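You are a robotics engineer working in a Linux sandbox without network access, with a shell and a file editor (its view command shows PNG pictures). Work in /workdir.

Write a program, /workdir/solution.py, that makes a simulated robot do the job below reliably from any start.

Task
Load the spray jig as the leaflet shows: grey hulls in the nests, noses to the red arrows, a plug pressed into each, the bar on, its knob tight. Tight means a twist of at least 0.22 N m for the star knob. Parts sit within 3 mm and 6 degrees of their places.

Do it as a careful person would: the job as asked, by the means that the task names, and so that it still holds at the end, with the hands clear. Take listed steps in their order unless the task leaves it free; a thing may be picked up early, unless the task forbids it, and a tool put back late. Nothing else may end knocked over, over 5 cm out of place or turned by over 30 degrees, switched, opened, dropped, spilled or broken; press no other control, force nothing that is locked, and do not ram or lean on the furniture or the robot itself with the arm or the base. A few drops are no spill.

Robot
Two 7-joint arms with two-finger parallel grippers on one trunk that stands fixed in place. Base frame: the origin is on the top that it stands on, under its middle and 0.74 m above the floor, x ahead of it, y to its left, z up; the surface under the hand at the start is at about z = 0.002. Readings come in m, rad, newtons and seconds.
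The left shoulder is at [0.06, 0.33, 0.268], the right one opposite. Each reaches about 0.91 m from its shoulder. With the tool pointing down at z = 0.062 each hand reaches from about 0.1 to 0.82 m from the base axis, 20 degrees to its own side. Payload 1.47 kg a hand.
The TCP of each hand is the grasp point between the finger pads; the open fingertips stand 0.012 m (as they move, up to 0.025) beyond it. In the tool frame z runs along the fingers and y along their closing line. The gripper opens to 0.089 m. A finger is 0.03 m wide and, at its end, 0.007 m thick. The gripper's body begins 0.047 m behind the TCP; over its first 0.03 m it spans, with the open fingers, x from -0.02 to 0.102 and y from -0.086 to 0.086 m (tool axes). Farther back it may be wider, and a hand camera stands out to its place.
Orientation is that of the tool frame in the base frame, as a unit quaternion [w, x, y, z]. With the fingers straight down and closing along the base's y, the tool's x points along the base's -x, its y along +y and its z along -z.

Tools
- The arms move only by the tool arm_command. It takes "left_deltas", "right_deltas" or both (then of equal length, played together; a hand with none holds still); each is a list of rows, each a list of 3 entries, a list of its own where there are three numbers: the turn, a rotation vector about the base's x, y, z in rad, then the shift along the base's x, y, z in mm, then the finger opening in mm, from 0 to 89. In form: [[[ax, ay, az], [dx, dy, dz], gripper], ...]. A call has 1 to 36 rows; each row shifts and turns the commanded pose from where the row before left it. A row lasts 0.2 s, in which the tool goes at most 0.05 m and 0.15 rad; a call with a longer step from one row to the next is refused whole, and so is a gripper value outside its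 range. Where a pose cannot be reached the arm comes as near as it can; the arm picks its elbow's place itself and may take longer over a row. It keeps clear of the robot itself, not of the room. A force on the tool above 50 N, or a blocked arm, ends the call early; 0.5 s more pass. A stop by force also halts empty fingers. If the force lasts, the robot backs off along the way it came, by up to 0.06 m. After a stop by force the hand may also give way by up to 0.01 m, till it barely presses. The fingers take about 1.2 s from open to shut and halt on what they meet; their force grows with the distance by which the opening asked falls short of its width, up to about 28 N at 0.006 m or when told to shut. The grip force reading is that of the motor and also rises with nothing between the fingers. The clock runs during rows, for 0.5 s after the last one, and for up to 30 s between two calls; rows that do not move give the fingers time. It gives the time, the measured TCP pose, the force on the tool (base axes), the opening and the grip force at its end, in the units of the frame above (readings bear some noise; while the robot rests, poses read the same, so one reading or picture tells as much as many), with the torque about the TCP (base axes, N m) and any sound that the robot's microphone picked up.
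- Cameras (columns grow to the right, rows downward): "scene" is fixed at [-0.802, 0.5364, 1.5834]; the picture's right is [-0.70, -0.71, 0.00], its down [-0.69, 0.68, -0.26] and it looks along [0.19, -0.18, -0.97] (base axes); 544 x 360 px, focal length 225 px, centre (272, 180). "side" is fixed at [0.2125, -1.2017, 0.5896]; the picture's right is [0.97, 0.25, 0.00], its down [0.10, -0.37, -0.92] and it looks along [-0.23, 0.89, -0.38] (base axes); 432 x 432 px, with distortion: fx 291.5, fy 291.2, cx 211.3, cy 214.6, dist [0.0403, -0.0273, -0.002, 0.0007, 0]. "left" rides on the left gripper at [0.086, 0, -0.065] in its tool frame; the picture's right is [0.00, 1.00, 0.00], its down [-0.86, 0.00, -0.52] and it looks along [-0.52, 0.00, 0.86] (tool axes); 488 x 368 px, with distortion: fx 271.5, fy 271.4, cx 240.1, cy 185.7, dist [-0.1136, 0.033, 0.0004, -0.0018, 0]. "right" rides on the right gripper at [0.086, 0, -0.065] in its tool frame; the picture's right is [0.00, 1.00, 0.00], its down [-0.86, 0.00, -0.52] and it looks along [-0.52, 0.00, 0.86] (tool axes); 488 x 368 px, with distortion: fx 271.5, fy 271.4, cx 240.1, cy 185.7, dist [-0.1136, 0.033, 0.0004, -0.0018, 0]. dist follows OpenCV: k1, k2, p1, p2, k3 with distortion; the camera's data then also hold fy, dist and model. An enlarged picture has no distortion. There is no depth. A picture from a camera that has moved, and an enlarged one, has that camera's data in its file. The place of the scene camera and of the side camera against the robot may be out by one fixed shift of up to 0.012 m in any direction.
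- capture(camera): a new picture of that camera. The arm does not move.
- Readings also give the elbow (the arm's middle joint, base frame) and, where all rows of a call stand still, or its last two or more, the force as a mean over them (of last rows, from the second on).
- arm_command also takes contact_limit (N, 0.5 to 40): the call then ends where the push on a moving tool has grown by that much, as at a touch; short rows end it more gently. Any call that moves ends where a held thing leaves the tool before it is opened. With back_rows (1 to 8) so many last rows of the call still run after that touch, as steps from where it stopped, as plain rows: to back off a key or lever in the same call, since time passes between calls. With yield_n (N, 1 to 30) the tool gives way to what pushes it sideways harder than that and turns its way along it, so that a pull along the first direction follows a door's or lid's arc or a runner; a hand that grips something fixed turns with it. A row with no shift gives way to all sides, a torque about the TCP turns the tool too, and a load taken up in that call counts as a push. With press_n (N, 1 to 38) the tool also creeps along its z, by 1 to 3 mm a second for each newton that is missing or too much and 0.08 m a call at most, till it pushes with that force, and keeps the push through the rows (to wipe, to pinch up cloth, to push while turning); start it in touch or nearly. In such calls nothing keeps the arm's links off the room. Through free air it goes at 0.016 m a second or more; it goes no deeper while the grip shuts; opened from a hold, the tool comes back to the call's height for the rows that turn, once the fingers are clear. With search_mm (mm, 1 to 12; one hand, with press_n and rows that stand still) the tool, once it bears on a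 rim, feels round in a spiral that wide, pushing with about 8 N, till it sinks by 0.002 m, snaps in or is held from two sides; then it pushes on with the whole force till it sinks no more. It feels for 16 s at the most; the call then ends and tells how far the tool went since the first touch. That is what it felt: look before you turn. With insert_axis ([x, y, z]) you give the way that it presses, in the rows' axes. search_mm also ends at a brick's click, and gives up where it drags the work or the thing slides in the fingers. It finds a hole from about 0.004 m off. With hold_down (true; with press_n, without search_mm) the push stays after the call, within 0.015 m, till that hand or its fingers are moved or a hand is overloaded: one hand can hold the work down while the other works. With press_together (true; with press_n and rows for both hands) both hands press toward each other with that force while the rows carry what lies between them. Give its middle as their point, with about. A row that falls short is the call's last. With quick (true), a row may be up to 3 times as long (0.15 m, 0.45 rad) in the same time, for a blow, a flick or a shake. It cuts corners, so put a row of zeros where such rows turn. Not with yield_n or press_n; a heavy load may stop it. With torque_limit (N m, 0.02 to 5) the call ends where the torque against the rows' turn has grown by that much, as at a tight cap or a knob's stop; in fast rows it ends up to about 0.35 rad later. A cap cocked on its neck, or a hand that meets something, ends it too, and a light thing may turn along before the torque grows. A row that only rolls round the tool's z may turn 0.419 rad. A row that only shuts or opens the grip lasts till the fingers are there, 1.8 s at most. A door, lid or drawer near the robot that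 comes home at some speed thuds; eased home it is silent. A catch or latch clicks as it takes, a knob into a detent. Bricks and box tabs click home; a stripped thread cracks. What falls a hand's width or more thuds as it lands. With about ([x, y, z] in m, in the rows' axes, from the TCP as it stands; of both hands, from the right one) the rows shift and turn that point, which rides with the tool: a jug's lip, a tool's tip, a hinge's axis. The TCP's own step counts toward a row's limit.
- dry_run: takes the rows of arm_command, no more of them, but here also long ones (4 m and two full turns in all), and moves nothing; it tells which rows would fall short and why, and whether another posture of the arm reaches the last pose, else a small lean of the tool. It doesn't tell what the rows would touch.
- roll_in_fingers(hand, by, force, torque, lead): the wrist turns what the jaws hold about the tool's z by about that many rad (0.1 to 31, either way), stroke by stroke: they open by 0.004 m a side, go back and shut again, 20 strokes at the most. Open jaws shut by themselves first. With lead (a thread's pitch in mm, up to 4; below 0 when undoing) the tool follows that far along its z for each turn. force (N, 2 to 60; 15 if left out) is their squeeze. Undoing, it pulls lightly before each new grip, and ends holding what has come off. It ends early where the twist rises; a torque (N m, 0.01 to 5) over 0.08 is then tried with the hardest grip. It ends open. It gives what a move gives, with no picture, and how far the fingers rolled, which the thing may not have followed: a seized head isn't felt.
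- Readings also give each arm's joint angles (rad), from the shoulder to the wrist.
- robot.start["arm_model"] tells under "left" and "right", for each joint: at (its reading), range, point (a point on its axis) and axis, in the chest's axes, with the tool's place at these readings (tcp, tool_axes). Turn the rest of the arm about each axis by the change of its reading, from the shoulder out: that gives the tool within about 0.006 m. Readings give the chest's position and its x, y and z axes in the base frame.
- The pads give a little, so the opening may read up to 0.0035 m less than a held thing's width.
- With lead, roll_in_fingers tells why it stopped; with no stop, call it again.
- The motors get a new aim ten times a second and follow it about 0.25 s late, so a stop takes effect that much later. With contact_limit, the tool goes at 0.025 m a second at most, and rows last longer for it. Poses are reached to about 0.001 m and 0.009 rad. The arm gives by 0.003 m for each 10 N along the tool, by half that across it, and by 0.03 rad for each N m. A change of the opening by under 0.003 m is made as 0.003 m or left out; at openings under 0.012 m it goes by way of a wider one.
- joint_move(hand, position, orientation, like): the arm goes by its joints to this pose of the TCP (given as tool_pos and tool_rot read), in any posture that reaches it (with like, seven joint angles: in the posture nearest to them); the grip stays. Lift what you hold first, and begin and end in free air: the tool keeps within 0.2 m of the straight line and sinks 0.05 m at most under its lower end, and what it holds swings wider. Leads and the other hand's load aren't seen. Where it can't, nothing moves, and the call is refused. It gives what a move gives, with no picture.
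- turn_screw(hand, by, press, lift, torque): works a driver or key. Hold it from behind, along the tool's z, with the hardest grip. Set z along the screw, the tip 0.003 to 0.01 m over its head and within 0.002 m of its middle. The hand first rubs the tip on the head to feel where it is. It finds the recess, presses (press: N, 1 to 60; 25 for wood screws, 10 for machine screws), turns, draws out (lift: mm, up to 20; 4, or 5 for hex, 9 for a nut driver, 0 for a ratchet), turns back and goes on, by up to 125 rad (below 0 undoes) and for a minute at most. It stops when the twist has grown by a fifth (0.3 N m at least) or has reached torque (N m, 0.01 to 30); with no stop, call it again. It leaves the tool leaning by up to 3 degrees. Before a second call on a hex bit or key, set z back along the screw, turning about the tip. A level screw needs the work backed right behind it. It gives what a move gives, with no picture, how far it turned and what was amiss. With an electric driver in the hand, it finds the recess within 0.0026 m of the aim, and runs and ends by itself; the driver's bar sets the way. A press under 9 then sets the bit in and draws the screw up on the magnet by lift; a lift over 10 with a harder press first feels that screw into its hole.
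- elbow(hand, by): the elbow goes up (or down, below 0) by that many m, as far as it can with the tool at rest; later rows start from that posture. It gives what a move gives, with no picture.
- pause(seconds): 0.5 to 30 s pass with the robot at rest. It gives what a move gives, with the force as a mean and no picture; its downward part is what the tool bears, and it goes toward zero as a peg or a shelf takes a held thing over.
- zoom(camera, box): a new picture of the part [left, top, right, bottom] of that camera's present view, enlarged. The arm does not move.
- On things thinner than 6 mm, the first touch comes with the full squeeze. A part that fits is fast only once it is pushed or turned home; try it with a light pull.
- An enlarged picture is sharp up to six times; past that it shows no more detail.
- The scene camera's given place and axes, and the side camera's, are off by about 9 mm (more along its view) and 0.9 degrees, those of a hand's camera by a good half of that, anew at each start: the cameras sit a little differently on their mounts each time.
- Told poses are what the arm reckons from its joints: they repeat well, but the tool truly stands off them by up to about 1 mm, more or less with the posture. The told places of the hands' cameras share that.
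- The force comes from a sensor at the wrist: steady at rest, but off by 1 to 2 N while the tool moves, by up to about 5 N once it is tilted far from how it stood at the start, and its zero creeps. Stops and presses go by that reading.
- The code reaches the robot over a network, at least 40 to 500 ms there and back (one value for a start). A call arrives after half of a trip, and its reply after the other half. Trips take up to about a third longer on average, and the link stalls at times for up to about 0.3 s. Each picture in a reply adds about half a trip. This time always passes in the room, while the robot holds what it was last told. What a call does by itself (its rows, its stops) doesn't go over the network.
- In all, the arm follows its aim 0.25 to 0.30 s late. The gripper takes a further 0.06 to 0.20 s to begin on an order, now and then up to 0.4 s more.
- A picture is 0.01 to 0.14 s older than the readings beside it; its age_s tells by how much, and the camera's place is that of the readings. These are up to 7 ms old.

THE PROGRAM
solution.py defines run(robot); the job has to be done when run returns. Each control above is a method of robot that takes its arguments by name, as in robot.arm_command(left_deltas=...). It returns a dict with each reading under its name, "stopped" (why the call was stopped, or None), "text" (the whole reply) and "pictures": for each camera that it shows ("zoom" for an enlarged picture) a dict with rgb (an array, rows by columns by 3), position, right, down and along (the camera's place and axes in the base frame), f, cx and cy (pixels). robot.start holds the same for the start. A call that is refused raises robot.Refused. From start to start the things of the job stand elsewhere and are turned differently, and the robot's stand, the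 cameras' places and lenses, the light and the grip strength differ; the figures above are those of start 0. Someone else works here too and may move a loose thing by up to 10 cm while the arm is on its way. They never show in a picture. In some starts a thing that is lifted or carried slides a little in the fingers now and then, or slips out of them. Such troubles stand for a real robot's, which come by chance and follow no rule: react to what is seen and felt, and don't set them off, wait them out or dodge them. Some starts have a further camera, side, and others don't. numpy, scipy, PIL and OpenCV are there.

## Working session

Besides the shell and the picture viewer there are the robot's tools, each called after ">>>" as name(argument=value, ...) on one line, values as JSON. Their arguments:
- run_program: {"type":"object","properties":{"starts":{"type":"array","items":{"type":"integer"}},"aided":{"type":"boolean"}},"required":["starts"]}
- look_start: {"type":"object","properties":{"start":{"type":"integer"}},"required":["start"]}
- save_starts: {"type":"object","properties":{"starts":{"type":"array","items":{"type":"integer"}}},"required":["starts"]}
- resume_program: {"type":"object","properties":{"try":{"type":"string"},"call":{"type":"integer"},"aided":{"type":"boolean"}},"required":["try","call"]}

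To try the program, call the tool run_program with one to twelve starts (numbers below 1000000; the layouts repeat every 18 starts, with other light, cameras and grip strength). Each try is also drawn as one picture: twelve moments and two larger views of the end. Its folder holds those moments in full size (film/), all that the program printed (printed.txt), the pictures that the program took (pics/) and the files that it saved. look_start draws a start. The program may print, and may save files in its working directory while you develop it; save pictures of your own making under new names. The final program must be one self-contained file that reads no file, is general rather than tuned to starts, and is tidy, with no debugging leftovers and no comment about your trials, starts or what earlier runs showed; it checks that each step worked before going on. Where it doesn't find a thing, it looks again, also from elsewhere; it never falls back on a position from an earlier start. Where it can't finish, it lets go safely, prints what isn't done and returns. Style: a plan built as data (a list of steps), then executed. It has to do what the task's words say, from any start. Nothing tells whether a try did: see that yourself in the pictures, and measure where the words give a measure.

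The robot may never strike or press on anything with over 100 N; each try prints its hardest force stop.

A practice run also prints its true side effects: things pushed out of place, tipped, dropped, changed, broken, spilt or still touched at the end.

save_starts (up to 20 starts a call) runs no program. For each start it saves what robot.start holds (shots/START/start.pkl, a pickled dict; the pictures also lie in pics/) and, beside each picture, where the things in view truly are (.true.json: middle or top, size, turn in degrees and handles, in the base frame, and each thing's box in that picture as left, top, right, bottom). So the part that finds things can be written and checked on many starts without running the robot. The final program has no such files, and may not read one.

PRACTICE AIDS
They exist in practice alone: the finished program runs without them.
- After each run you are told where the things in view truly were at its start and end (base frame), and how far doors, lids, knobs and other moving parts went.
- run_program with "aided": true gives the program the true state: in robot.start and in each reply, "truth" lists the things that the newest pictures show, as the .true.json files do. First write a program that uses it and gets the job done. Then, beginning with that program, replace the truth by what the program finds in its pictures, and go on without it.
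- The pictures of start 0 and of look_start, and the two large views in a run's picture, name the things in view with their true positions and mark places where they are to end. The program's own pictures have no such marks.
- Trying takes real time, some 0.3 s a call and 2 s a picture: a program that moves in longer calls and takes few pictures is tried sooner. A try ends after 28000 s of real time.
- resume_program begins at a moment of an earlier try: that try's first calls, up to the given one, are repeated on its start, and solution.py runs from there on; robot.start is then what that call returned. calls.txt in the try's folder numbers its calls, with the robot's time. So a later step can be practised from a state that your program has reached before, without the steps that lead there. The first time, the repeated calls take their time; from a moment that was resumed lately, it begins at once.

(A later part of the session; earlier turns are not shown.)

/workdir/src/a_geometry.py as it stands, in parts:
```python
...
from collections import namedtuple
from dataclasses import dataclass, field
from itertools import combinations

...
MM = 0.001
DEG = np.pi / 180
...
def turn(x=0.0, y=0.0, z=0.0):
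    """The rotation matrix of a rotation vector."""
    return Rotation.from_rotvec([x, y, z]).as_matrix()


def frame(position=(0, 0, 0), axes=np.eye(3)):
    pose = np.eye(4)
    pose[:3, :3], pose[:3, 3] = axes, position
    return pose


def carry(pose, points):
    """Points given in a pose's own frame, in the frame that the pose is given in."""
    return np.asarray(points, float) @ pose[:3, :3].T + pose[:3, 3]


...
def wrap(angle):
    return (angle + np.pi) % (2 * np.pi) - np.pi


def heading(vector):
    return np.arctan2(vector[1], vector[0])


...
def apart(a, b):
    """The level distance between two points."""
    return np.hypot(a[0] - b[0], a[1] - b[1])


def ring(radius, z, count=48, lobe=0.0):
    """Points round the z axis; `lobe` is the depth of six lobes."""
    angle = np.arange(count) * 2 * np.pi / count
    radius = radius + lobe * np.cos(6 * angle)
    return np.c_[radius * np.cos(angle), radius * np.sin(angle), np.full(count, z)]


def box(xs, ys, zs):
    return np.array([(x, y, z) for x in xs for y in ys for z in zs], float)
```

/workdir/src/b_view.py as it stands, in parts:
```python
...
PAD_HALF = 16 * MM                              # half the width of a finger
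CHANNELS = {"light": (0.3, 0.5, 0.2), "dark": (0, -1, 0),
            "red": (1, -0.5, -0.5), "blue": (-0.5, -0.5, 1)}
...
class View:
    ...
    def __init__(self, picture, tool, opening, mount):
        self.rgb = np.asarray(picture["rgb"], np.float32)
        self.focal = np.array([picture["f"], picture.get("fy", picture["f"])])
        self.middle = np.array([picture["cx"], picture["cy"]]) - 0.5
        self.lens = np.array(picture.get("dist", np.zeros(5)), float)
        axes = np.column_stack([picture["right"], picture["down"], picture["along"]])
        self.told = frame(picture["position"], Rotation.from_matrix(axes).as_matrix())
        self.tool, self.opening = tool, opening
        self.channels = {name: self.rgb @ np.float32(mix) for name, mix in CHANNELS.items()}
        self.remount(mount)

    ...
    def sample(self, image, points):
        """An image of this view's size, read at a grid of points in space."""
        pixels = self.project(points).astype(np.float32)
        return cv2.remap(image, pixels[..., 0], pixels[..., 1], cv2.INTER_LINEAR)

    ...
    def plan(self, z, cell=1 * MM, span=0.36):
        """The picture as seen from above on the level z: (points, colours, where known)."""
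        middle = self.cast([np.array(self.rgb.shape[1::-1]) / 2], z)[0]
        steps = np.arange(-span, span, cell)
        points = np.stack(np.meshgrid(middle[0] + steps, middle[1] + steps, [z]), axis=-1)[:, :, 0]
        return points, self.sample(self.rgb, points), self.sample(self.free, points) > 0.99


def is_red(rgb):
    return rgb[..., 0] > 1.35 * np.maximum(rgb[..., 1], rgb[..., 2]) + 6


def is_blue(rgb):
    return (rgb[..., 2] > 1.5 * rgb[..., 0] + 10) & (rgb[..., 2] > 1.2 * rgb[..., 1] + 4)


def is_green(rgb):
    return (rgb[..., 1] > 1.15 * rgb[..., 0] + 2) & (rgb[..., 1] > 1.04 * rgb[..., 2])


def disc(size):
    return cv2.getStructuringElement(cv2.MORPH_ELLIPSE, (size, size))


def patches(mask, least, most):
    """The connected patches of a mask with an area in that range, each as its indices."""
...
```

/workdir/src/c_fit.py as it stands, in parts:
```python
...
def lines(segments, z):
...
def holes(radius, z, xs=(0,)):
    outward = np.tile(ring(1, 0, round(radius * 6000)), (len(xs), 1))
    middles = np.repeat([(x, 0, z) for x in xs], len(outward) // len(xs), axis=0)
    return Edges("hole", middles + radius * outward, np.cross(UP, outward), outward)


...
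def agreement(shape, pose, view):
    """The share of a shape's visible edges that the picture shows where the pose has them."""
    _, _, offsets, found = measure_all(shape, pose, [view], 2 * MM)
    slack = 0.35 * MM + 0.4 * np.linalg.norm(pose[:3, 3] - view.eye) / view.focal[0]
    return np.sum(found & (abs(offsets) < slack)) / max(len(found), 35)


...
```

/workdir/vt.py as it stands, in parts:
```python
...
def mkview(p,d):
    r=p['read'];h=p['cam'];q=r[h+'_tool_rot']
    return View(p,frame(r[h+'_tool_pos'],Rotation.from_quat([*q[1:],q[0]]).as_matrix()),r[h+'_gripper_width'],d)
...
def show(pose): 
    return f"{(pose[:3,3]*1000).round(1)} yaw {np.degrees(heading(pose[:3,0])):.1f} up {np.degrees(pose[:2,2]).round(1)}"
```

View /workdir/a.png

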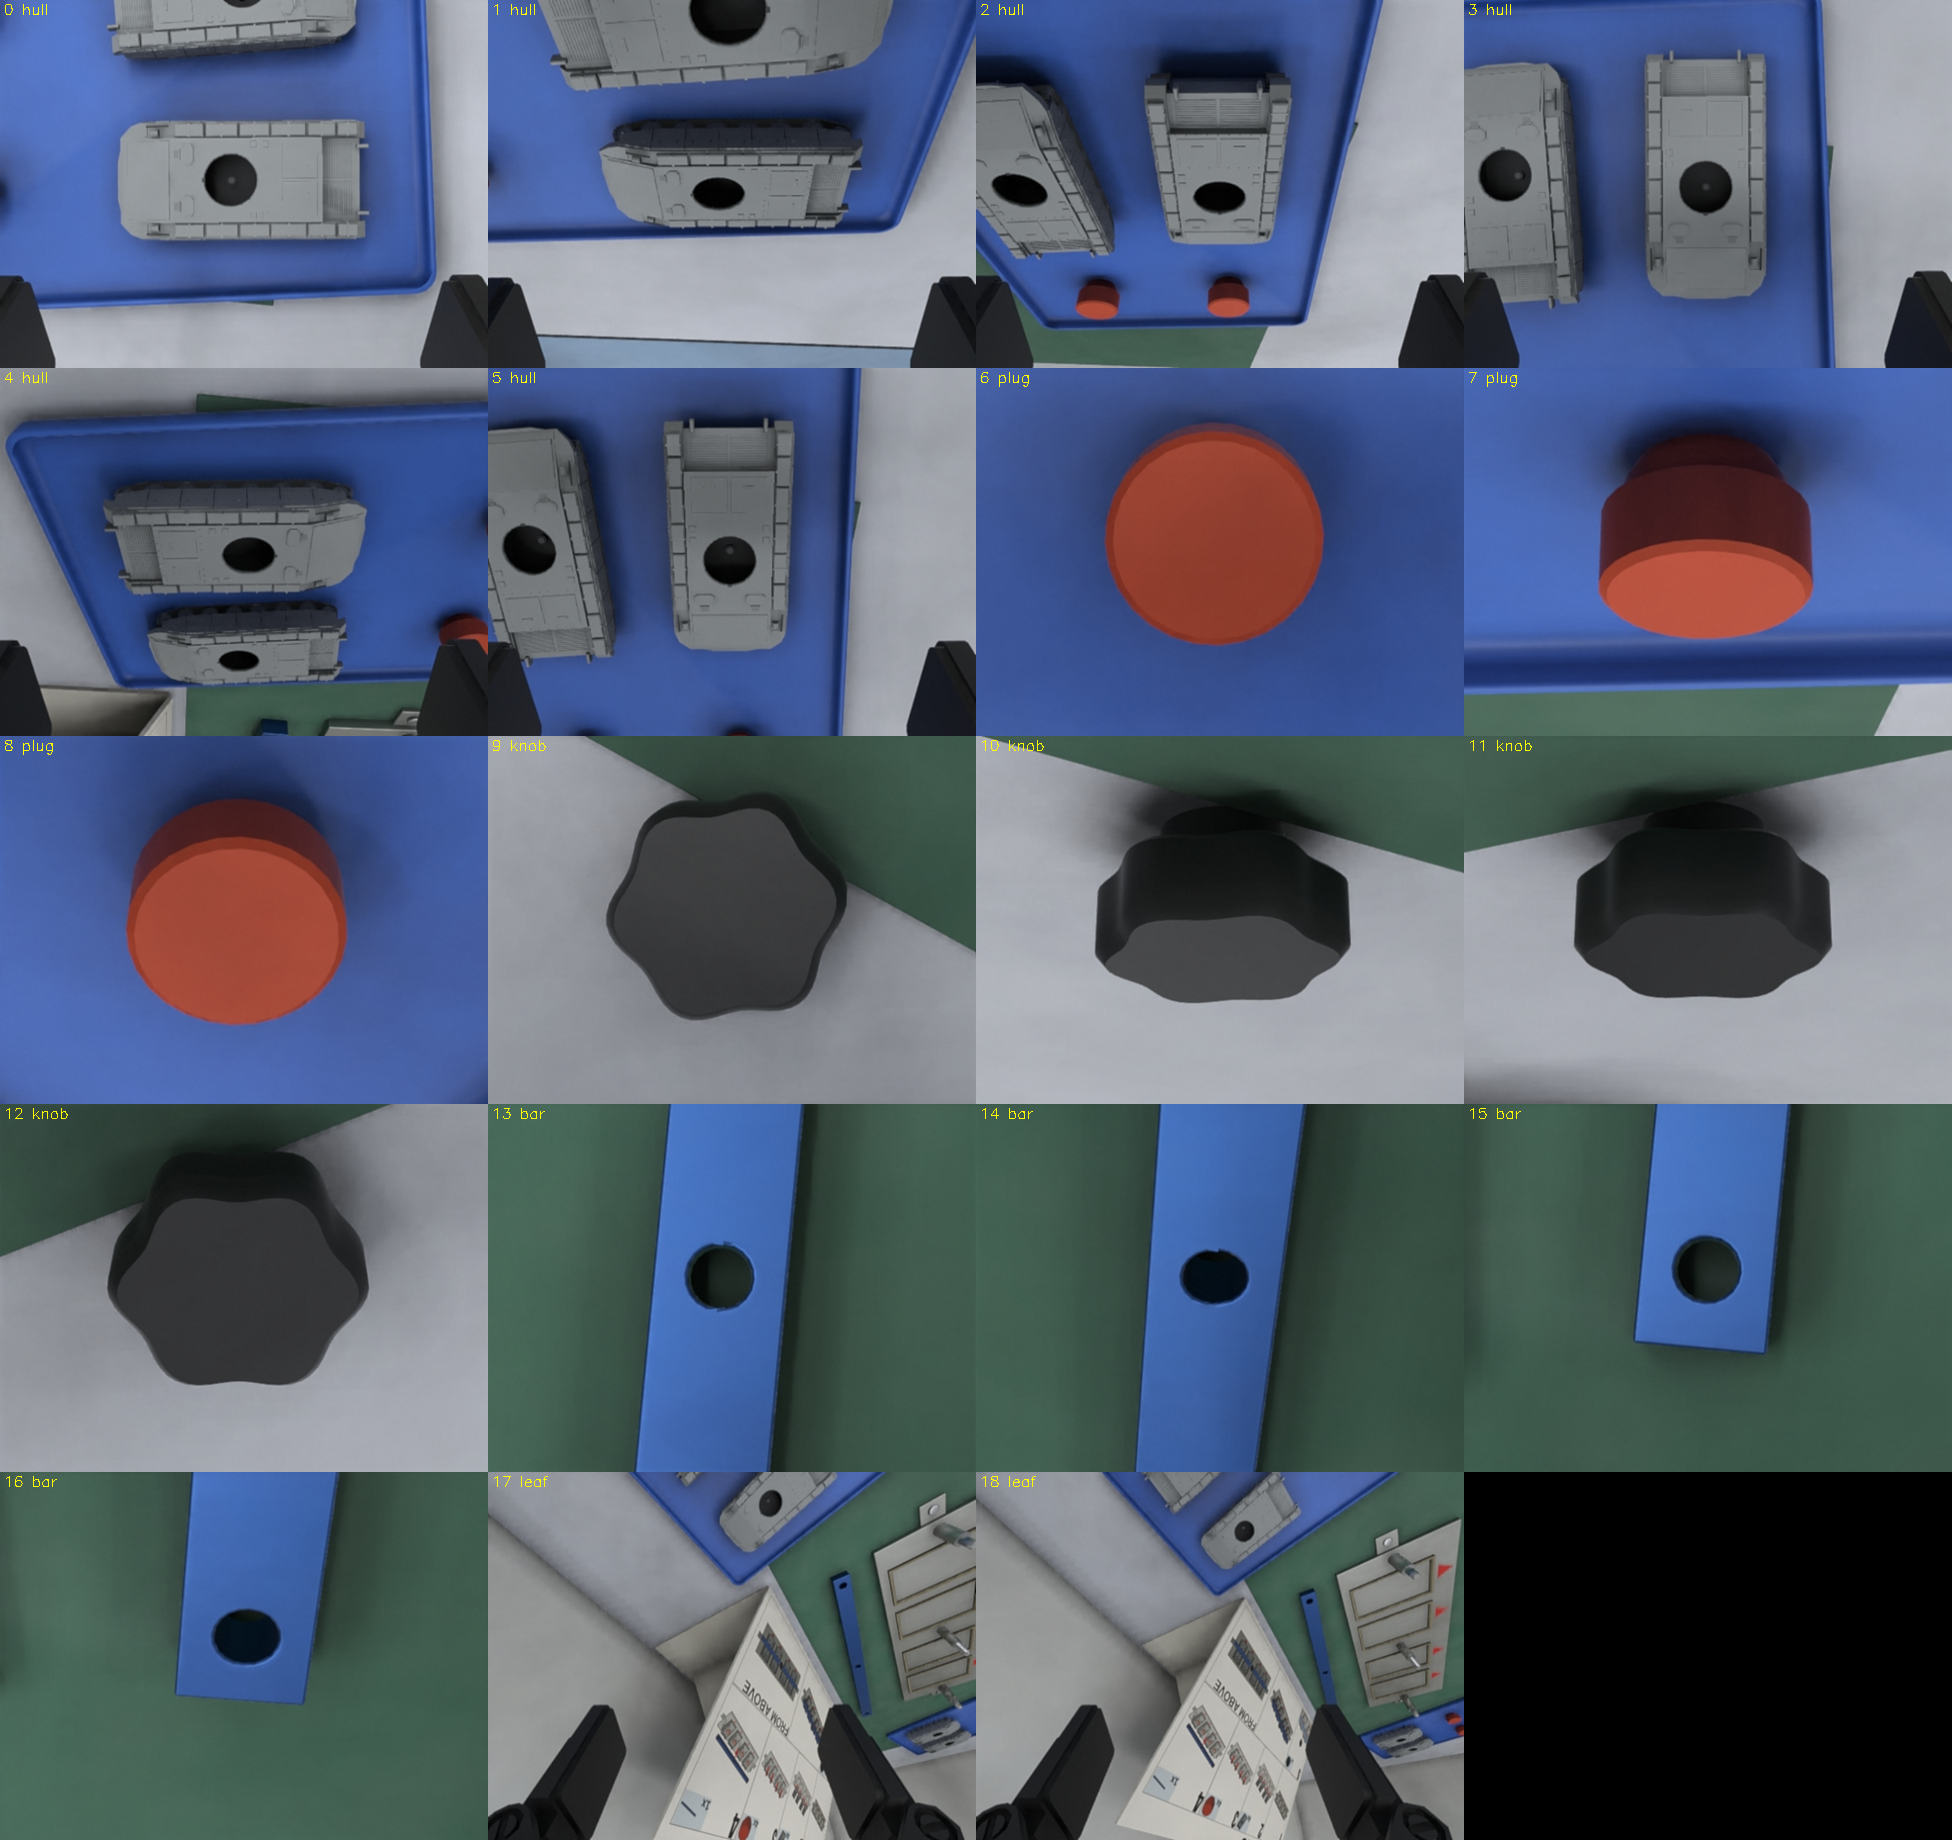

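```bash
cd /workdir && cat > src/d_shapes.py <<'E'
# ---------------------------------------------------------------- the parts and the jig

@dataclass(eq=False)
class Shape:
    """A part as the cameras see it. Its origin is on its underside, on its hole or axis."""
    name: str
    solids: list            # convex point clouds
    colour: str             # the channel in which it stands out, if any
    marks: list             # Edges on its top
    period: float           # the turn about z after which it looks the same; 0 if it is round

    @property
    def points(self):
        return np.vstack(self.solids)

    @property
    def middle(self):
        return np.array([0, 0, self.points[:, 2].max() / 2])


DECK = 21.5 * MM
GROOVES = ([((-50, y), (22, y)) for y in (-17.7, 17.7)] + [((-38.2, -15), (-38.2, 15))]
           + [((x, 19 * side), (x, 23 * side))
              for x in (-43.3, -31.2, -16.3, -3.3, 10.7) for side in (-1, 1)])
HULL = Shape("hull", [box((-0.055, 0.045), (-0.0247, 0.0247), (0, DECK))], None,
             [holes(10.7 * MM, DECK), lines(GROOVES, DECK)], 2 * np.pi)        # nose along x
PLUG = Shape("plug", [np.r_[ring(0.012, 0.018), ring(0.013, 0.017), ring(0.013, 0.0063)],
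                      np.r_[ring(0.0104, 0.006), ring(0.0102, 0.004), ring(0.0085, 0)]],
             "red", [], 0)
BAR = Shape("bar", [box((-0.18, 0.18), (-0.01, 0.01), (0, 0.012))], "blue",
            [holes(4.9 * MM, 0.012, (-0.1685, 0, 0.1685))], np.pi)
KNOB = Shape("knob", [np.r_[ring(0.0162, 0.021, lobe=0.0011), ring(0.0174, 0.019, lobe=0.0012),
                            ring(0.0174, 0.008, lobe=0.0012)],
                      np.r_[ring(0.0092, 0.008), ring(0.0092, 0)]], "dark", [], np.pi / 3)

# The jig's frame is on the table under the stud, with x pointing as the arrows do.
FLOOR = 3 * MM              # loose parts lie on the table, the mat or a tray: this high, +- 3 mm
PLATE = 10 * MM
NESTS = (-0.120, -0.046, 0.046, 0.120)
ARROWS = np.array([(0.053, y, PLATE) for y in NESTS])
POSTS = np.array([(0, -0.1685, 0.059), (0, 0, 0.064), (0, 0.1685, 0.059)])
E
cat > src/e_find.py <<'E'
# ---------------------------------------------------------------- finding things in a picture

def spot_arrows(view):
    """The middles of the small red triangles on the level of the jig's plate."""
    points, rgb, known = view.plan(PLATE)
    redness = rgb @ np.float32(CHANNELS["red"])
    for rows, columns in patches(is_red(rgb) & known, 90, 330):
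        top, left = max(rows.min() - 4, 0), max(columns.min() - 4, 0)
        window = np.s_[top:rows.max() + 5, left:columns.max() + 5]
        if known[window].all():
            low, high = np.percentile(redness[window], (20, 95))
            weight = np.clip((redness[window] - low) / (high - low) - 0.25, 0, 0.5)
            yield np.tensordot(weight, points[window], 2) / weight.sum()


def spot_jig(view):
    """The jig's pose and its four arrows as the view has them, or None."""
    arrows = np.array(list(spot_arrows(view)))
    for a, b in permutations(arrows, 2):
        pose = frame(axes=turn(z=heading(b - a) - np.pi / 2))
        pose[:3, 3] = (a + b) / 2 - carry(pose, ARROWS).mean(axis=0)
        gaps = np.linalg.norm(carry(pose, ARROWS)[:, None] - arrows, axis=2)
        if gaps.min(axis=1).max() < 8 * MM:
            beyond = view.sample(view.rgb, carry(pose, ARROWS + (0.03, 0, 0))[None])
            behind = view.sample(view.rgb, carry(pose, ARROWS - (0.03, 0, 0))[None])
            if is_green(beyond).sum() > is_green(behind).sum():
                return pose, arrows[gaps.argmin(axis=1)]
    return None


def spot_hulls(view):
    """A hull is a dark hole amid grey; the grooves on its deck tell how it is turned."""
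    points, rgb, known = view.plan(FLOOR + DECK)
    light = rgb @ np.float32(CHANNELS["light"])
    dark = light < 0.5 * cv2.morphologyEx(light, cv2.MORPH_CLOSE, np.ones((25, 25)))
    dark = cv2.morphologyEx(np.uint8(dark & known), cv2.MORPH_OPEN, disc(11))
    grooves, yaws = HULL.marks[1], np.arange(0, 360, 1.5) * DEG
    for patch in patches(dark, 200, 520):
        hole = points[patch].mean(axis=0) - (0, 0, DECK)
        rim = view.sample(view.rgb, hole + ring(0.015, DECK)[None])
        if np.mean(is_blue(rim) | is_green(rim)) < 0.15:
            poses = [frame(hole, turn(z=yaw)) for yaw in yaws]
            side, groove, other = (
                view.sample(view.channels["light"], np.array(
                    [carry(pose, grooves.points + shift * grooves.across) for pose in poses]))
                for shift in (-2 * MM, 0, 2 * MM))
            score = np.clip(np.minimum(side, other) - groove, -5, 10).mean(axis=1)
            back = abs(wrap(yaws - yaws[score.argmax()])) > 150 * DEG
            yield [poses[score.argmax()], poses[np.where(back, score, -np.inf).argmax()]]


def spot_plugs(view):
    points, rgb, known = view.plan(FLOOR + 0.012)
    for patch in patches(is_red(rgb) & known, 330, 1500):
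        yield [frame(points[patch].mean(axis=0) - (0, 0, 0.012))]


def spot_bars(view):
    """The bar is a long blue strip; of its ends, only one need be in view."""
    points, rgb, known = view.plan(FLOOR + 0.008, span=0.45)
    blue = np.uint8(is_blue(rgb) & known)
    wide = cv2.dilate(cv2.morphologyEx(blue, cv2.MORPH_OPEN, disc(45)), disc(21))
    for patch in patches(blue > wide, 2500, 16000):
        strip = points[patch] - (0, 0, 0.008)
        middle = strip.mean(axis=0)
        along = np.linalg.svd(strip - middle, full_matrices=False)[2][0]
        low, high = np.percentile((strip - middle) @ along, (0.3, 99.7))
        if high - low > 0.14:
            yield [frame(middle + shift * along, turn(z=heading(along)))
                   for shift in (low + 0.18, high - 0.18)]


def spot_knobs(view):
    points, rgb, known = view.plan(FLOOR + 0.014)
    dark = (rgb.max(axis=2) < 0.5 * WHITE) & ~is_green(rgb) & ~is_blue(rgb) & ~is_red(rgb)
    dark = cv2.morphologyEx(np.uint8(dark & known), cv2.MORPH_CLOSE, disc(5))
    for patch in patches(cv2.morphologyEx(dark, cv2.MORPH_OPEN, disc(25)), 600, 2600):
        middle = points[patch].mean(axis=0) - (0, 0, 0.014)
        yield [frame(middle, turn(z=yaw * DEG)) for yaw in (0, 20, 40)]


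SPOTTERS = {HULL: spot_hulls, PLUG: spot_plugs, BAR: spot_bars, KNOB: spot_knobs}


def sight(shape, view):
    """The poses of all parts of that shape in a view."""
    for guesses in SPOTTERS[shape](view):
        slack = (5 * MM, 5 * MM, 2 * MM, 0, 0, 0.1 * bool(shape.period))
        poses = [fit(shape, guess, [view], slack) for guess in guesses]
        scores = [agreement(shape, pose, view) for pose in poses]
        yield poses[np.argmax(scores)], scores
E
python3 - <<'E'
import re
p='/workdir/src/a_geometry.py'; s=open(p).read()
s=s.replace("from itertools import combinations","from itertools import permutations").replace("from dataclasses import dataclass, field","from dataclasses import dataclass")
open(p,'w').write(s)
p='/workdir/src/b_view.py'; s=open(p).read()
s=s.replace('''        self.rgb = np.asarray(picture["rgb"], np.float32)
''','''        self.rgb = np.asarray(picture["rgb"], np.float32)
        self.rgb *= np.clip(WHITE / np.percentile(self.rgb.max(axis=2), 95), 0.7, 2.5)
''').replace('''CHANNELS = {''','''WHITE = 190                                     # the bright level that pictures are scaled to
CHANNELS = {''')
open(p,'w').write(s)
E
cat > t_d.py <<'E'
exec(open('vt.py').read())
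import json,time,sys
NAME={'hull':HULL,'plug':PLUG,'bar':BAR,'knob':KNOB}
for i in range(18):
    s=pickle.load(open(f'shots/{i}/start.pkl','rb'))
    T=json.load(open(f'shots/{i}/pics/000_right.true.json'))['things']
    for h in ('right','left'):
        p=dict(s['pictures'][h]);p.update(cam=h,read=s)
        v=mkview(p,np.zeros(6)); t=time.time()
        j=spot_jig(v)
        out=[f"{i}{h[0]} jig {show(j[0])[:-12] if j else None}"]
        for n,sh in NAME.items():
            for pose,sc in sight(sh,v):
                c=[x for x in T if x['name'].endswith(n)]
                k=min(c,key=lambda x:apart(x['centre'],pose[:3,3])) if c else None
                d=apart(k['centre'],pose[:3,3])*1000 if k else 999
                dy=np.degrees(wrap(heading(pose[:3,0])-np.radians(k['yaw']-90))) if k and n=='hull' else 0
                out.append(f"{n}:{'%.0f'%d if d<25 else 'FALSE'+str(pose[:2,3].round(2))}"+(f"/{dy:.0f}" if n=='hull' else '')+f"({','.join('%.0f'%(100*x) for x in sc)})")
        print(' '.join(out),'%.1fs'%(time.time()-t))
E
python3 t_d.py
```

```text
0r jig [310.7  56.2   0. ] yaw -179.8  hull:7/2(56,49) hull:5/0(87,56) hull:FALSE[0.57 0.23]/164(24,34) plug:7(81) plug:6(76) bar:FALSE[ 0.49 -0.19](5,9) bar:5(56,56) bar:FALSE[0.25 0.33](42,76) knob:FALSE[ 0.57 -0.11](45,33,42) knob:FALSE[ 0.57 -0.03](43,33,31) knob:FALSE[0.59 0.13](43,34,50) 0.8s
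0l jig None hull:FALSE[0.57 0.21]/165(44,48) hull:5/87(50,49) hull:4/0(65,67) bar:0(56,56) knob:FALSE[ 0.56 -0.06](36,38,37) knob:FALSE[0.65 0.14](51,49,39) 0.8s
1r jig [322.5  12.3   0. ] yaw -179.6  hull:8/0(84,70) hull:14/0(91,64) hull:FALSE[ 0.86 -0.08]/-29(20,32) hull:FALSE[0.58 0.2 ]/-146(21,31) plug:11(71) plug:10(66) bar:FALSE[ 0.42 -0.23](3,5) bar:8(58,58) knob:FALSE[0.57 0.02](15,43,16) knob:FALSE[0.6 0.1](19,19,22) 0.8s
1l jig None hull:FALSE[0.57 0.16]/-165(39,46) hull:7/-0(88,75) hull:7/-0(85,71) bar:2(60,33) knob:FALSE[ 0.56 -0.12](23,15,36) knob:FALSE[0.58 0.04](21,24,26) knob:FALSE[0.66 0.09](35,54,54) 0.8s
2r jig None hull:6/0(78,73) hull:9/0(89,73) bar:FALSE[ 0.37 -0.3 ](5,11) bar:2(43,42) 0.8s
2l jig [364.  -36.5   0. ] yaw -180.0  hull:FALSE[0.62 0.16]/-83(58,46) hull:9/1(74,62) hull:9/-0(80,68) plug:9(100) plug:11(100) bar:5(59,59) bar:FALSE[0.39 0.42](4,6) knob:FALSE[0.72 0.12](39,32,40) knob:FALSE[0.74 0.28](44,44,48) knob:FALSE[0.72 0.47](50,44,51) 1.1s
3r jig None hull:8/0(82,77) hull:1/0(93,68) hull:FALSE[ 0.9  -0.26]/128(18,28) hull:FALSE[0.61 0.16]/-159(15,30) bar:FALSE[ 0.3  -0.43](9,22) bar:5(56,58) knob:FALSE[ 0.63 -0.19](24,16,22) knob:FALSE[ 0.63 -0.12](17,21,20) knob:FALSE[0.7  0.19](51,45,54) 1.1s
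3l jig None hull:FALSE[0.6 0.1]/35(41,35) bar:8(60,35) knob:FALSE[ 0.81 -0.08](29,45,31) knob:FALSE[0.68 0.02](17,53,49) knob:FALSE[0.7  0.61](48,44,53) 0.9s
4r jig None hull:14/-0(93,81) hull:5/-0(91,67) hull:FALSE[0.56 0.16]/87(29,24) hull:FALSE[0.63 0.17]/4(31,34) bar:FALSE[ 0.39 -0.43](10,10) bar:10(39,58) knob:FALSE[ 0.64 -0.41](37,32,42) knob:FALSE[0.64 0.03](34,39,28) knob:FALSE[0.78 0.15](27,34,44) 1.0s
4l jig [324.5   6.8   0. ] yaw 179.9  hull:FALSE[ 0.83 -0.06]/177(32,31) hull:FALSE[ 0.84 -0.04]/-19(30,41) hull:FALSE[0.58 0.11]/-166(31,39) hull:8/-1(81,68) hull:8/1(67,61) plug:12(100) bar:10(57,58) bar:FALSE[0.41 0.43](6,10) knob:FALSE[0.66 0.05](50,39,43) knob:FALSE[0.68 0.21](40,47,50) knob:FALSE[0.86 0.39](38,50,35) 0.9s
5r jig [367.6 -43.    0. ] yaw 180.0  hull:3/-0(83,68) hull:8/-0(87,70) plug:5(74) plug:4(70) bar:FALSE[ 0.43 -0.33](6,7) bar:3(56,56) knob:FALSE[ 0.63 -0.29](34,30,35) knob:FALSE[ 0.63 -0.22](33,34,30) 0.7s
5l jig [362.3 -42.5   0. ] yaw -179.7  hull:FALSE[0.6  0.02]/162(37,47) hull:13/0(76,63) hull:15/-0(70,62) bar:9(44,41) bar:FALSE[0.4  0.23](9,6) knob:FALSE[ 0.61 -0.25](28,25,20) knob:FALSE[ 0.61 -0.14](31,22,32) knob:FALSE[ 0.7  -0.04](28,55,42) 0.8s
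6r jig None hull:1/179(82,87) hull:8/-1(86,65) bar:FALSE[ 0.25 -0.28](15,6) bar:5(53,54) knob:FALSE[ 0.64 -0.2 ](24,26,24) knob:FALSE[ 0.63 -0.14](21,29,27) knob:FALSE[0.64 0.03](40,34,33) knob:FALSE[0.64 0.06](35,37,39) 0.9s
6l jig [375.6 -45.1   0. ] yaw -179.4  hull:FALSE[0.62 0.1 ]/161(47,47) hull:7/0(79,69) hull:7/0(79,67) plug:10(100) plug:9(90) bar:12(62,62) bar:FALSE[0.48 0.2 ](8,5) knob:FALSE[ 0.65 -0.2 ](30,36,31) knob:FALSE[0.73 0.05](38,38,45) 0.9s
7r jig [368.7  13.7   0. ] yaw -179.8  hull:5/0(78,71) hull:11/2(64,74) plug:6(76) bar:FALSE[ 0.39 -0.44](6,5) bar:13(49,47) knob:FALSE[ 0.65 -0.26](31,31,35) knob:FALSE[ 0.64 -0.19](33,31,33) knob:FALSE[ 0.62 -0.18](48,39,40) knob:FALSE[ 0.63 -0.07](42,32,28) 0.9s
7l jig [361.9   8.6   0. ] yaw -179.8  hull:FALSE[0.61 0.05]/132(27,36) hull:6/1(77,61) hull:8/1(76,66) plug:7(100) bar:3(61,61) bar:FALSE[0.35 0.49](5,6) knob:FALSE[ 0.62 -0.14](48,40,39) knob:FALSE[ 0.71 -0.02](28,54,43) 0.8s
8r jig None hull:14/-2(56,67) hull:11/-0(61,56) plug:FALSE[ 0.89 -0.01](12) bar:FALSE[ 0.33 -0.47](16,10) bar:FALSE[ 0.36 -0.25](17,8) bar:7(59,59) knob:FALSE[0.63 0.06](37,48,40) 0.8s
8l jig None hull:FALSE[0.61 0.14]/-159(29,36) hull:8/1(78,61) hull:10/-0(76,67) plug:5(67) plug:8(63) bar:2(50,35) bar:FALSE[0.49 0.47](9,9) knob:FALSE[ 0.61 -0.13](18,25,29) knob:FALSE[0.63 0.01](34,35,23) knob:FALSE[0.7  0.07](49,55,47) 0.9s
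9r jig None hull:2/0(80,68) hull:7/0(91,70) hull:FALSE[0.81 0.04]/-31(18,29) hull:FALSE[0.91 0.08]/8(34,32) hull:FALSE[0.95 0.09]/8(34,24) hull:FALSE[0.59 0.32]/-169(17,24) bar:FALSE[ 0.52 -0.31](11,8) bar:4(63,63) knob:FALSE[0.6 0.2](40,42,44) 0.9s
9l jig None hull:FALSE[0.61 0.29]/157(43,47) hull:9/178(81,82) bar:5(60,36) bar:FALSE[0.36 0.53](4,6) knob:FALSE[ 0.62 -0.01](26,44,42) knob:FALSE[0.71 0.22](43,49,42) 0.8s
10r jig [363.9 -38.1   0. ] yaw 179.3  hull:12/-1(86,68) hull:8/-1(92,69) hull:FALSE[ 0.84 -0.24]/55(28,29) hull:FALSE[0.61 0.14]/171(27,34) plug:8(64) plug:6(69) bar:FALSE[ 0.38 -0.25](4,8) bar:4(48,48) bar:FALSE[0.32 0.22](37,72) knob:FALSE[ 0.61 -0.02](23,18,20) knob:3(93,83,67) knob:FALSE[0.63 0.03](34,31,31) 0.9s
10l jig None hull:FALSE[0.61 0.11]/116(46,48) hull:9/0(74,62) hull:11/0(78,75) bar:3(56,57) bar:FALSE[0.45 0.36](6,7) knob:FALSE[ 0.63 -0.19](32,29,29) knob:FALSE[0.71 0.06](53,39,53) knob:FALSE[0.73 0.22](48,41,52) 0.7s
11r jig [366.8  15.5   0. ] yaw 179.6  hull:5/0(77,73) hull:6/-1(91,68) hull:FALSE[0.63 0.21]/47(38,36) plug:2(93) plug:3(90) bar:FALSE[ 0.47 -0.45](14,3) bar:5(61,61) knob:FALSE[ 0.65 -0.15](49,45,41) knob:FALSE[ 0.61 -0.14](37,30,43) knob:FALSE[ 0.65 -0.08](45,37,41) knob:FALSE[ 0.61 -0.09](47,41,43) 0.9s
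11l jig None hull:FALSE[0.62 0.15]/10(45,39) hull:2/180(87,90) hull:4/-0(87,77) bar:3(44,43) bar:FALSE[0.37 0.42](5,9) knob:FALSE[ 0.62 -0.12](26,27,18) knob:FALSE[ 0.63 -0.04](31,30,30) knob:FALSE[0.65 0.04](30,39,40) knob:FALSE[0.72 0.09](39,39,46) 0.8s
12r jig None hull:9/179(84,89) hull:1/-0(83,68) bar:FALSE[ 0.25 -0.34](5,4) bar:4(61,61) knob:FALSE[ 0.6  -0.05](31,31,32) knob:FALSE[0.62 0.03](45,46,37) knob:FALSE[0.74 0.08](32,33,49) 0.7s
12l jig [371.6 -37.6   0. ] yaw -180.0  hull:FALSE[ 0.87 -0.1 ]/-2(31,36) hull:FALSE[0.61 0.1 ]/-131(43,50) hull:5/0(89,72) hull:7/-1(75,62) plug:7(81) bar:7(57,57) bar:FALSE[0.39 0.43](7,8) knob:FALSE[ 0.63 -0.26](20,33,36) knob:FALSE[ 0.63 -0.03](27,53,35) knob:FALSE[0.7  0.05](39,34,38) knob:FALSE[0.73 0.21](42,42,47) 1.0s
13r jig None hull:1/-0(84,71) hull:6/-0(89,73) hull:FALSE[0.96 0.06]/-0(40,32) hull:FALSE[0.61 0.32]/173(29,32) plug:FALSE[0.97 0.11](20) bar:FALSE[ 0.43 -0.12](6,7) bar:2(34,51) knob:FALSE[0.6  0.16](24,30,22) 0.8s
13l jig None hull:2/0(85,74) hull:4/-178(84,87) bar:4(57,32) bar:FALSE[0.25 0.41](9,18) 0.7s
14r jig None hull:4/0(91,73) hull:7/0(99,72) hull:FALSE[0.62 0.14]/46(32,30) bar:FALSE[ 0.28 -0.48](10,18) bar:4(45,45) knob:FALSE[ 0.63 -0.2 ](17,22,29) knob:FALSE[ 0.63 -0.13](31,24,29) 0.7s
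14l jig [366.6 -44.1   0. ] yaw -179.7  hull:FALSE[0.62 0.11]/178(40,44) hull:4/-1(68,58) hull:5/-0(69,69) plug:3(100) plug:2(91) bar:3(58,58) bar:FALSE[0.55 0.24](10,8) knob:FALSE[ 0.64 -0.24](35,43,47) knob:FALSE[ 0.64 -0.18](30,20,34) knob:FALSE[0.73 0.06](38,35,43) knob:FALSE[0.73 0.21](47,40,35) 0.8s
15r jig None hull:13/-180(81,93) hull:6/-0(98,71) bar:9(39,54) knob:FALSE[ 0.64 -0.18](32,38,34) knob:FALSE[ 0.63 -0.11](26,33,32) knob:FALSE[0.65 0.03](26,29,25) knob:FALSE[0.64 0.09](34,31,34) 0.8s
15l jig None hull:FALSE[ 0.9  -0.11]/-136(36,38) hull:FALSE[0.71 0.07]/-116(43,30) hull:FALSE[0.61 0.12]/105(45,54) hull:6/-180(80,85) bar:4(61,61) bar:FALSE[0.41 0.39](5,10) knob:FALSE[ 0.63 -0.05](24,28,22) knob:FALSE[0.64 0.02](41,26,32) knob:FALSE[0.71 0.07](53,40,51) knob:FALSE[0.73 0.23](52,47,55) 0.8s
16r jig None hull:2/0(86,71) hull:6/-0(93,70) hull:FALSE[0.6  0.17]/175(22,28) plug:3(71) plug:4(71) bar:FALSE[ 0.51 -0.45](9,6) bar:2(56,56) knob:FALSE[ 0.62 -0.17](54,54,41) knob:FALSE[ 0.62 -0.11](38,38,35) knob:FALSE[0.62 0.05](37,41,42) 1.0s
16l jig [359.5 -35.    0. ] yaw -179.7  hull:FALSE[0.61 0.15]/154(40,42) hull:17/0(53,62) hull:20/1(58,72) plug:16(100) bar:10(54,50) bar:FALSE[0.37 0.45](10,11) knob:FALSE[ 0.64 -0.21](38,51,50) knob:FALSE[0.72 0.11](53,36,46) knob:FALSE[0.74 0.27](58,53,50) 1.0s
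17r jig [359.9  61.9   0. ] yaw 179.5  hull:10/0(84,66) hull:2/-0(93,68) hull:FALSE[0.62 0.21]/160(18,34) plug:8(88) plug:7(86) bar:FALSE[ 0.45 -0.4 ](12,7) bar:6(60,60) knob:FALSE[ 0.63 -0.13](37,33,40) knob:FALSE[ 0.63 -0.07](39,40,31) 0.8s
17l jig None hull:15/0(71,58) hull:12/-0(84,67) plug:14(65) plug:10(63) bar:FALSE[0.47 0.11](52,17) bar:FALSE[0.3  0.54](8,8) 0.7s
```

```bash
cd /workdir && python3 - <<'E'
exec(open('vt.py').read())
S=pickle.load(open('runs/009_start0/shots.pkl','rb'))
for i in (0,6,9,17):
    p=S[i]; v=mkview(p,np.zeros(6))
    print({k:p[k] for k in p if k not in('rgb','read')})
    print(np.linalg.inv(v.tool)@v.told)
print(S[0]['read'].keys())
E
cat runs/006_start0/printed.txt | head -70; ls runs runs/006_start0; cat runs/006_start0/calls.txt | head -20
```

```text
{'position': array([ 0.4681, -0.3182,  0.221 ]), 'right': array([0.9943, 0.1063, 0.0024]), 'down': array([ 0.1063, -0.9944,  0.0014]), 'along': array([ 0.0025, -0.0011, -1.    ]), 'f': 467.6, 'cx': 246.1, 'cy': 188.5, 'age_s': 0.047, 'tag': 'hull', 'cam': 'right'}
[[ 0.0014 -0.8552 -0.5183  0.0862]
 [ 1.      0.0011  0.0009  0.0004]
 [-0.0002 -0.5183  0.8552 -0.0659]
 [ 0.      0.      0.      1.    ]]
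{'position': array([ 0.386 , -0.3307,  0.2147]), 'right': array([ 0.1085, -0.9941,  0.0039]), 'down': array([-0.9916, -0.1079,  0.0714]), 'along': array([-0.0706, -0.0116, -0.9974]), 'f': 1615.9, 'cx': 253.1, 'cy': 4.2, 'age_s': 0.029, 'tag': 'plug', 'cam': 'right'}
[[ 0.0025 -0.8545 -0.5195  0.0871]
 [ 1.      0.0024  0.001   0.0007]
 [ 0.0004 -0.5195  0.8545 -0.0646]
 [ 0.      0.      0.      1.    ]]
{'position': array([ 0.2035, -0.1115,  0.2266]), 'right': array([ 0.4985, -0.8668,  0.007 ]), 'down': array([-0.862 , -0.4948,  0.1108]), 'along': array([-0.0926, -0.0614, -0.9938]), 'f': 1349.5, 'cx': 378.0, 'cy': 78.6, 'age_s': 0.046, 'tag': 'knob', 'cam': 'right'}
[[ 0.0048 -0.8553 -0.5181  0.0871]
 [ 1.      0.0015  0.0067  0.0004]
 [-0.0049 -0.5181  0.8553 -0.0651]
 [ 0.      0.      0.      1.    ]]
{'position': array([ 0.4759, -0.3151,  0.286 ]), 'right': array([-0.8444,  0.5338,  0.0448]), 'down': array([0.4102, 0.5906, 0.6949]), 'along': array([ 0.3445,  0.6052, -0.7176]), 'f': 245.0, 'cx': 238.1, 'cy': 188.1, 'age_s': 0.02, 'tag': 'leaf', 'cam': 'right'}
[[ 0.0001 -0.858  -0.5137  0.0864]
 [ 1.      0.0015 -0.0023 -0.0004]
 [ 0.0027 -0.5137  0.858  -0.0661]
 [ 0.      0.      0.      1.    ]]
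dict_keys(['stopped', 'time_s', 'left_tool_pos', 'left_tool_rot', 'left_contact_force', 'left_mean force', 'left_wrist_torque', 'left_gripper_width', 'left_grasp_force', 'left_joint angles', 'left_elbow', 'right_tool_pos', 'right_tool_rot', 'right_contact_force', 'right_mean force', 'right_wrist_torque', 'right_gripper_width', 'right_grasp_force', 'right_joint angles', 'right_elbow', "right joints allow a turn about the tool's z of", 'chest position', 'chest axes'])
down 14.0 [0.4875, -0.316, 0.035] F [0.0, -0.2, 0.3] T [0.03, 0.0, 0.0] w 0.0659 0.1  
grip 16.1 [0.4876, -0.316, 0.0352] F [0.0, 0.1, 0.4] T [-0.01, 0.0, 0.0] w 0.0495 27.1  
lift 17.9 [0.4879, -0.3161, 0.1054] F [0.1, 0.1, -0.9] T [0.0, -0.01, 0.0] w 0.0495 27.2  
over 26.6 [0.3398, -0.0621, 0.0506] F [0.0, -0.1, -1.1] T [0.0, -0.02, 0.0] w 0.0495 27.5  
seat 29.3 [0.3406, -0.0612, 0.0394] F [0.4, 0.1, 0.5] T [0.09, -0.07, 0.01] w 0.0495 27.4 stopped in row 8 (right hand): the force on the tool changed by as much as was asked; the commanded pose now lies on the row's line, as far along as the tool got {'stopped in row 8 (right hand)': "the force on the tool changed by as much as was asked; the commanded pose now lies on the row's line, as far along as the tool got"}
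open 31.0 [0.3404, -0.0612, 0.0394] F [0.1, -0.1, 0.3] T [0.02, 0.02, 0.0] w 0.0601 0.1  
down 43.5 [0.4357, -0.2403, 0.0348] F [0.0, 0.1, 0.2] T [-0.01, -0.01, 0.01] w 0.0659 0.0  
grip 45.6 [0.4357, -0.2403, 0.035] F [0.0, 0.1, 0.5] T [-0.01, 0.01, 0.0] w 0.0495 27.9  
lift 47.4 [0.4353, -0.2404, 0.1048] F [0.1, 0.1, -0.6] T [-0.01, 0.03, 0.0] w 0.0495 26.5  
over 56.3 [0.3398, 0.0116, 0.0501] F [0.0, 0.3, -0.4] T [-0.05, -0.02, 0.0] w 0.0495 27.5  
seat 59.0 [0.3404, 0.0129, 0.0387] F [-0.2, 1.1, 0.9] T [-0.06, -0.06, -0.08] w 0.0495 27.1 stopped in row 9 (right hand): the force on the tool changed by as much as was asked; the commanded pose now lies on the row's line, as far along as the tool got {'stopped in row 9 (right hand)': "the force on the tool changed by as much as was asked; the commanded pose now lies on the row's line, as far along as the tool got"}
open 60.8 [0.3404, 0.0129, 0.0387] F [-0.2, 0.5, 0.4] T [-0.07, -0.04, 0.0] w 0.0601 0.0  
plug 73.4 [0.3491, -0.3344, 0.0404] F [0.0, 0.2, 0.2] T [-0.03, 0.0, 0.0] w 0.0449 0.1  
grip 75.0 [0.3492, -0.3346, 0.0403] F [-0.4, 0.1, 0.5] T [-0.02, -0.06, 0.0] w 0.025 27.6  
lift 76.7 [0.3487, -0.3347, 0.1104] F [-0.3, -0.3, -0.3] T [0.04, -0.04, 0.0] w 0.025 28.3  
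over 81.0 [0.3152, -0.0625, 0.07] F [0.1, -0.3, -0.3] T [0.04, 0.02, 0.0] w 0.0257 28.3  
touch 83.8 [0.316, -0.0617, 0.0599] F [0.4, -0.5, 1.2] T [0.07, 0.06, 0.0] w 0.0257 27.3 stopped in row 9 (right hand): the force on the tool changed by as much as was asked; the commanded pose now lies on the row's line, as far along as the tool got {'stopped in row 9 (right hand)': "the force on the tool changed by as much as was asked; the commanded pose now lies on the row's line, as far along as the tool got"}
push 85.2 [0.3158, -0.0618, 0.0599] F [0.7, 0.5, 2.7] T [0.04, 0.02, 0.01] w 0.0257 27.6  
push 86.5 [0.3162, -0.061, 0.0595] F [-1.4, -1.4, 9.2] T [-0.05, 0.11, 0.0] w 0.0257 28.1  
push 87.9 [0.3163, -0.0608, 0.0594] F [-2.5, -2.3, 12.9] T [-0.1, 0.14, 0.0] w 0.0257 27.9  
push 89.2 [0.3159, -0.061, 0.0585] F [-3.4, -2.7, 16.2] T [-0.17, 0.17, -0.01] w 0.0257 27.9  {'heard': 'snap'}
push 90.6 [0.3161, -0.0608, 0.0585] F [-5.8, -3.5, 20.2] T [-0.22, 0.24, -0.01] w 0.0257 27.6  
push 91.9 [0.3163, -0.0607, 0.0585] F [-7.0, -4.9, 26.5] T [-0.25, 0.25, -0.02] w 0.0257 28.4  
push 93.4 [0.3167, -0.0602, 0.0584] F [-6.9, -7.7, 30.0] T [-0.27, 0.24, 0.0] w 0.0257 28.5  
push 94.8 [0.3172, -0.0599, 0.0582] F [-8.0, -9.8, 36.3] T [-0.23, 0.27, -0.02] w 0.0257 27.8  
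open 96.2 [0.3163, -0.0599, 0.0555] F [0.0, 0.0, -0.2] T [0.0, 0.0, 0.0] w 0.0367 1.1 stopped in row 2 (right hand): the force on the tool passed its limit at 50 N (the readings are from after the stop); the commanded pose is now the measured one {'stops so far': '1, the hardest at 50 N', 'stopped in row 2 (right hand)': 'the force on the tool passed its limit at 50 N (the readings are from after the stop); the commanded pose is now the measured one'}
 97.9 [0.3169, -0.0599, 0.1063] F [0.0, 0.0, 0.2] T [0.0, 0.0, -0.01] w 0.0402 0.0  {'stops so far': '1, the hardest at 50 N'}
 101.8 [0.4378, 0.0654, 0.1294] F [0.3, 0.0, 0.0] T [-0.01, 0.05, -0.01] w 0.0452 0.1  {'stops so far': '1, the hardest at 50 N'}
bar 107.3 [0.438, 0.0645, 0.0291] F [0.6, 0.2, 0.2] T [-0.03, 0.09, -0.01] w 0.0452 0.1  {'stops so far': '1, the hardest at 50 N'}
grip 109.1 [0.4377, 0.0646, 0.029] F [-0.2, 0.4, 0.2] T [-0.06, 0.01, 0.02] w 0.0199 27.8  {'stops so far': '1, the hardest at 50 N'}
lift 111.2 [0.4378, 0.065, 0.1091] F [0.3, 0.5, -2.1] T [-0.08, 0.04, -0.01] w 0.0199 27.8  {'stops so far': '1, the hardest at 50 N'}
 113.5 [0.3153, 0.0574, 0.1101] F [0.6, 0.2, -2.2] T [-0.03, 0.1, 0.0] w 0.0199 27.5  {'stops so far': '1, the hardest at 50 N'}
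over 114.8 [0.3147, 0.0585, 0.0939] F [0.2, 0.3, -2.4] T [-0.05, 0.03, -0.02] w 0.0199 27.8  {'stops so far': '1, the hardest at 50 N'}
seat 118.8 [0.3149, 0.0585, 0.0699] F [-0.1, 0.1, -2.2] T [0.05, 0.0, -0.01] w 0.0199 28.1 stopped in row 15 (right hand): the force on the tool changed by as much as was asked; the commanded pose now lies on the row's line, as far along as the tool got {'stops so far': '1, the hardest at 50 N', 'stopped in row 15 (right hand)': "the force on the tool changed by as much as was asked; the commanded pose now lies on the row's line, as far along as the tool got"}
open 120.5 [0.315, 0.0584, 0.0701] F [-0.3, -0.4, -0.4] T [0.05, -0.03, -0.01] w 0.0355 0.1  {'stops so far': '1, the hardest at 50 N'}
 122.3 [0.3151, 0.0589, 0.1399] F [0.2, -0.1, -0.6] T [0.02, 0.03, -0.01] w 0.0355 0.1  {'stops so far': '1, the hardest at 50 N'}
 126.9 [0.158, -0.1156, 0.1295] F [-0.2, 0.1, 0.3] T [-0.02, -0.02, -0.01] w 0.0558 0.0  {'stops so far': '1, the hardest at 50 N'}
knob 132.9 [0.1582, -0.1147, 0.0335] F [0.1, 0.0, 0.3] T [-0.01, 0.02, 0.0] w 0.0558 0.1  {'stops so far': '1, the hardest at 50 N'}
grip 134.4 [0.1583, -0.1146, 0.0335] F [0.2, 0.1, 0.5] T [-0.01, 0.02, -0.01] w 0.032 28.1  {'stops so far': '1, the hardest at 50 N'}
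lift 136.6 [0.1583, -0.1149, 0.1232] F [0.3, 0.0, -0.4] T [0.0, 0.05, -0.02] w 0.032 27.8  {'stops so far': '1, the hardest at 50 N'}
 139.4 [0.3155, 0.0584, 0.1998] F [0.1, 0.2, -0.1] T [-0.04, 0.02, -0.01] w 0.032 27.9  {'stops so far': '1, the hardest at 50 N'}
 146.5 [0.3146, 0.0579, 0.1053] F [0.1, -0.3, 0.3] T [0.03, 0.02, -0.02] w 0.032 28.2  {'stops so far': '1, the hardest at 50 N'}
touch 149.3 [0.3147, 0.0594, 0.0956] F [0.1, 0.5, 0.5] T [0.04, 0.02, 0.01] w 0.032 28.1 stopped in row 8 (right hand): the force on the tool changed by as much as was asked; the commanded pose now lies on the row's line, as far along as the tool got {'stops so far': '1, the hardest at 50 N', 'stopped in row 8 (right hand)': "the force on the tool changed by as much as was asked; the commanded pose now lies on the row's line, as far along as the tool got"}
runs:
002_start0
003_start0
004_start0
005_start0
006_start0
007_start0
008_start1
009_start0

runs/006_start0:
calls.txt
film
film.png
pics
printed.txt
shots.pkl
solution.py
1 1.7 s arm_command
2 5.0 s arm_command
3 8.2 s arm_command
4 10.3 s arm_command
5 14.0 s arm_command
6 16.1 s arm_command
7 17.9 s arm_command
8 18.1 s capture
9 21.4 s arm_command
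10 25.1 s arm_command
11 26.6 s arm_command
12 26.9 s capture
13 29.3 s arm_command
14 29.6 s capture
15 31.0 s arm_command
16 32.8 s arm_command
17 33.0 s capture
18 36.4 s arm_command
19 39.8 s arm_command
20 43.5 s arm_command
```

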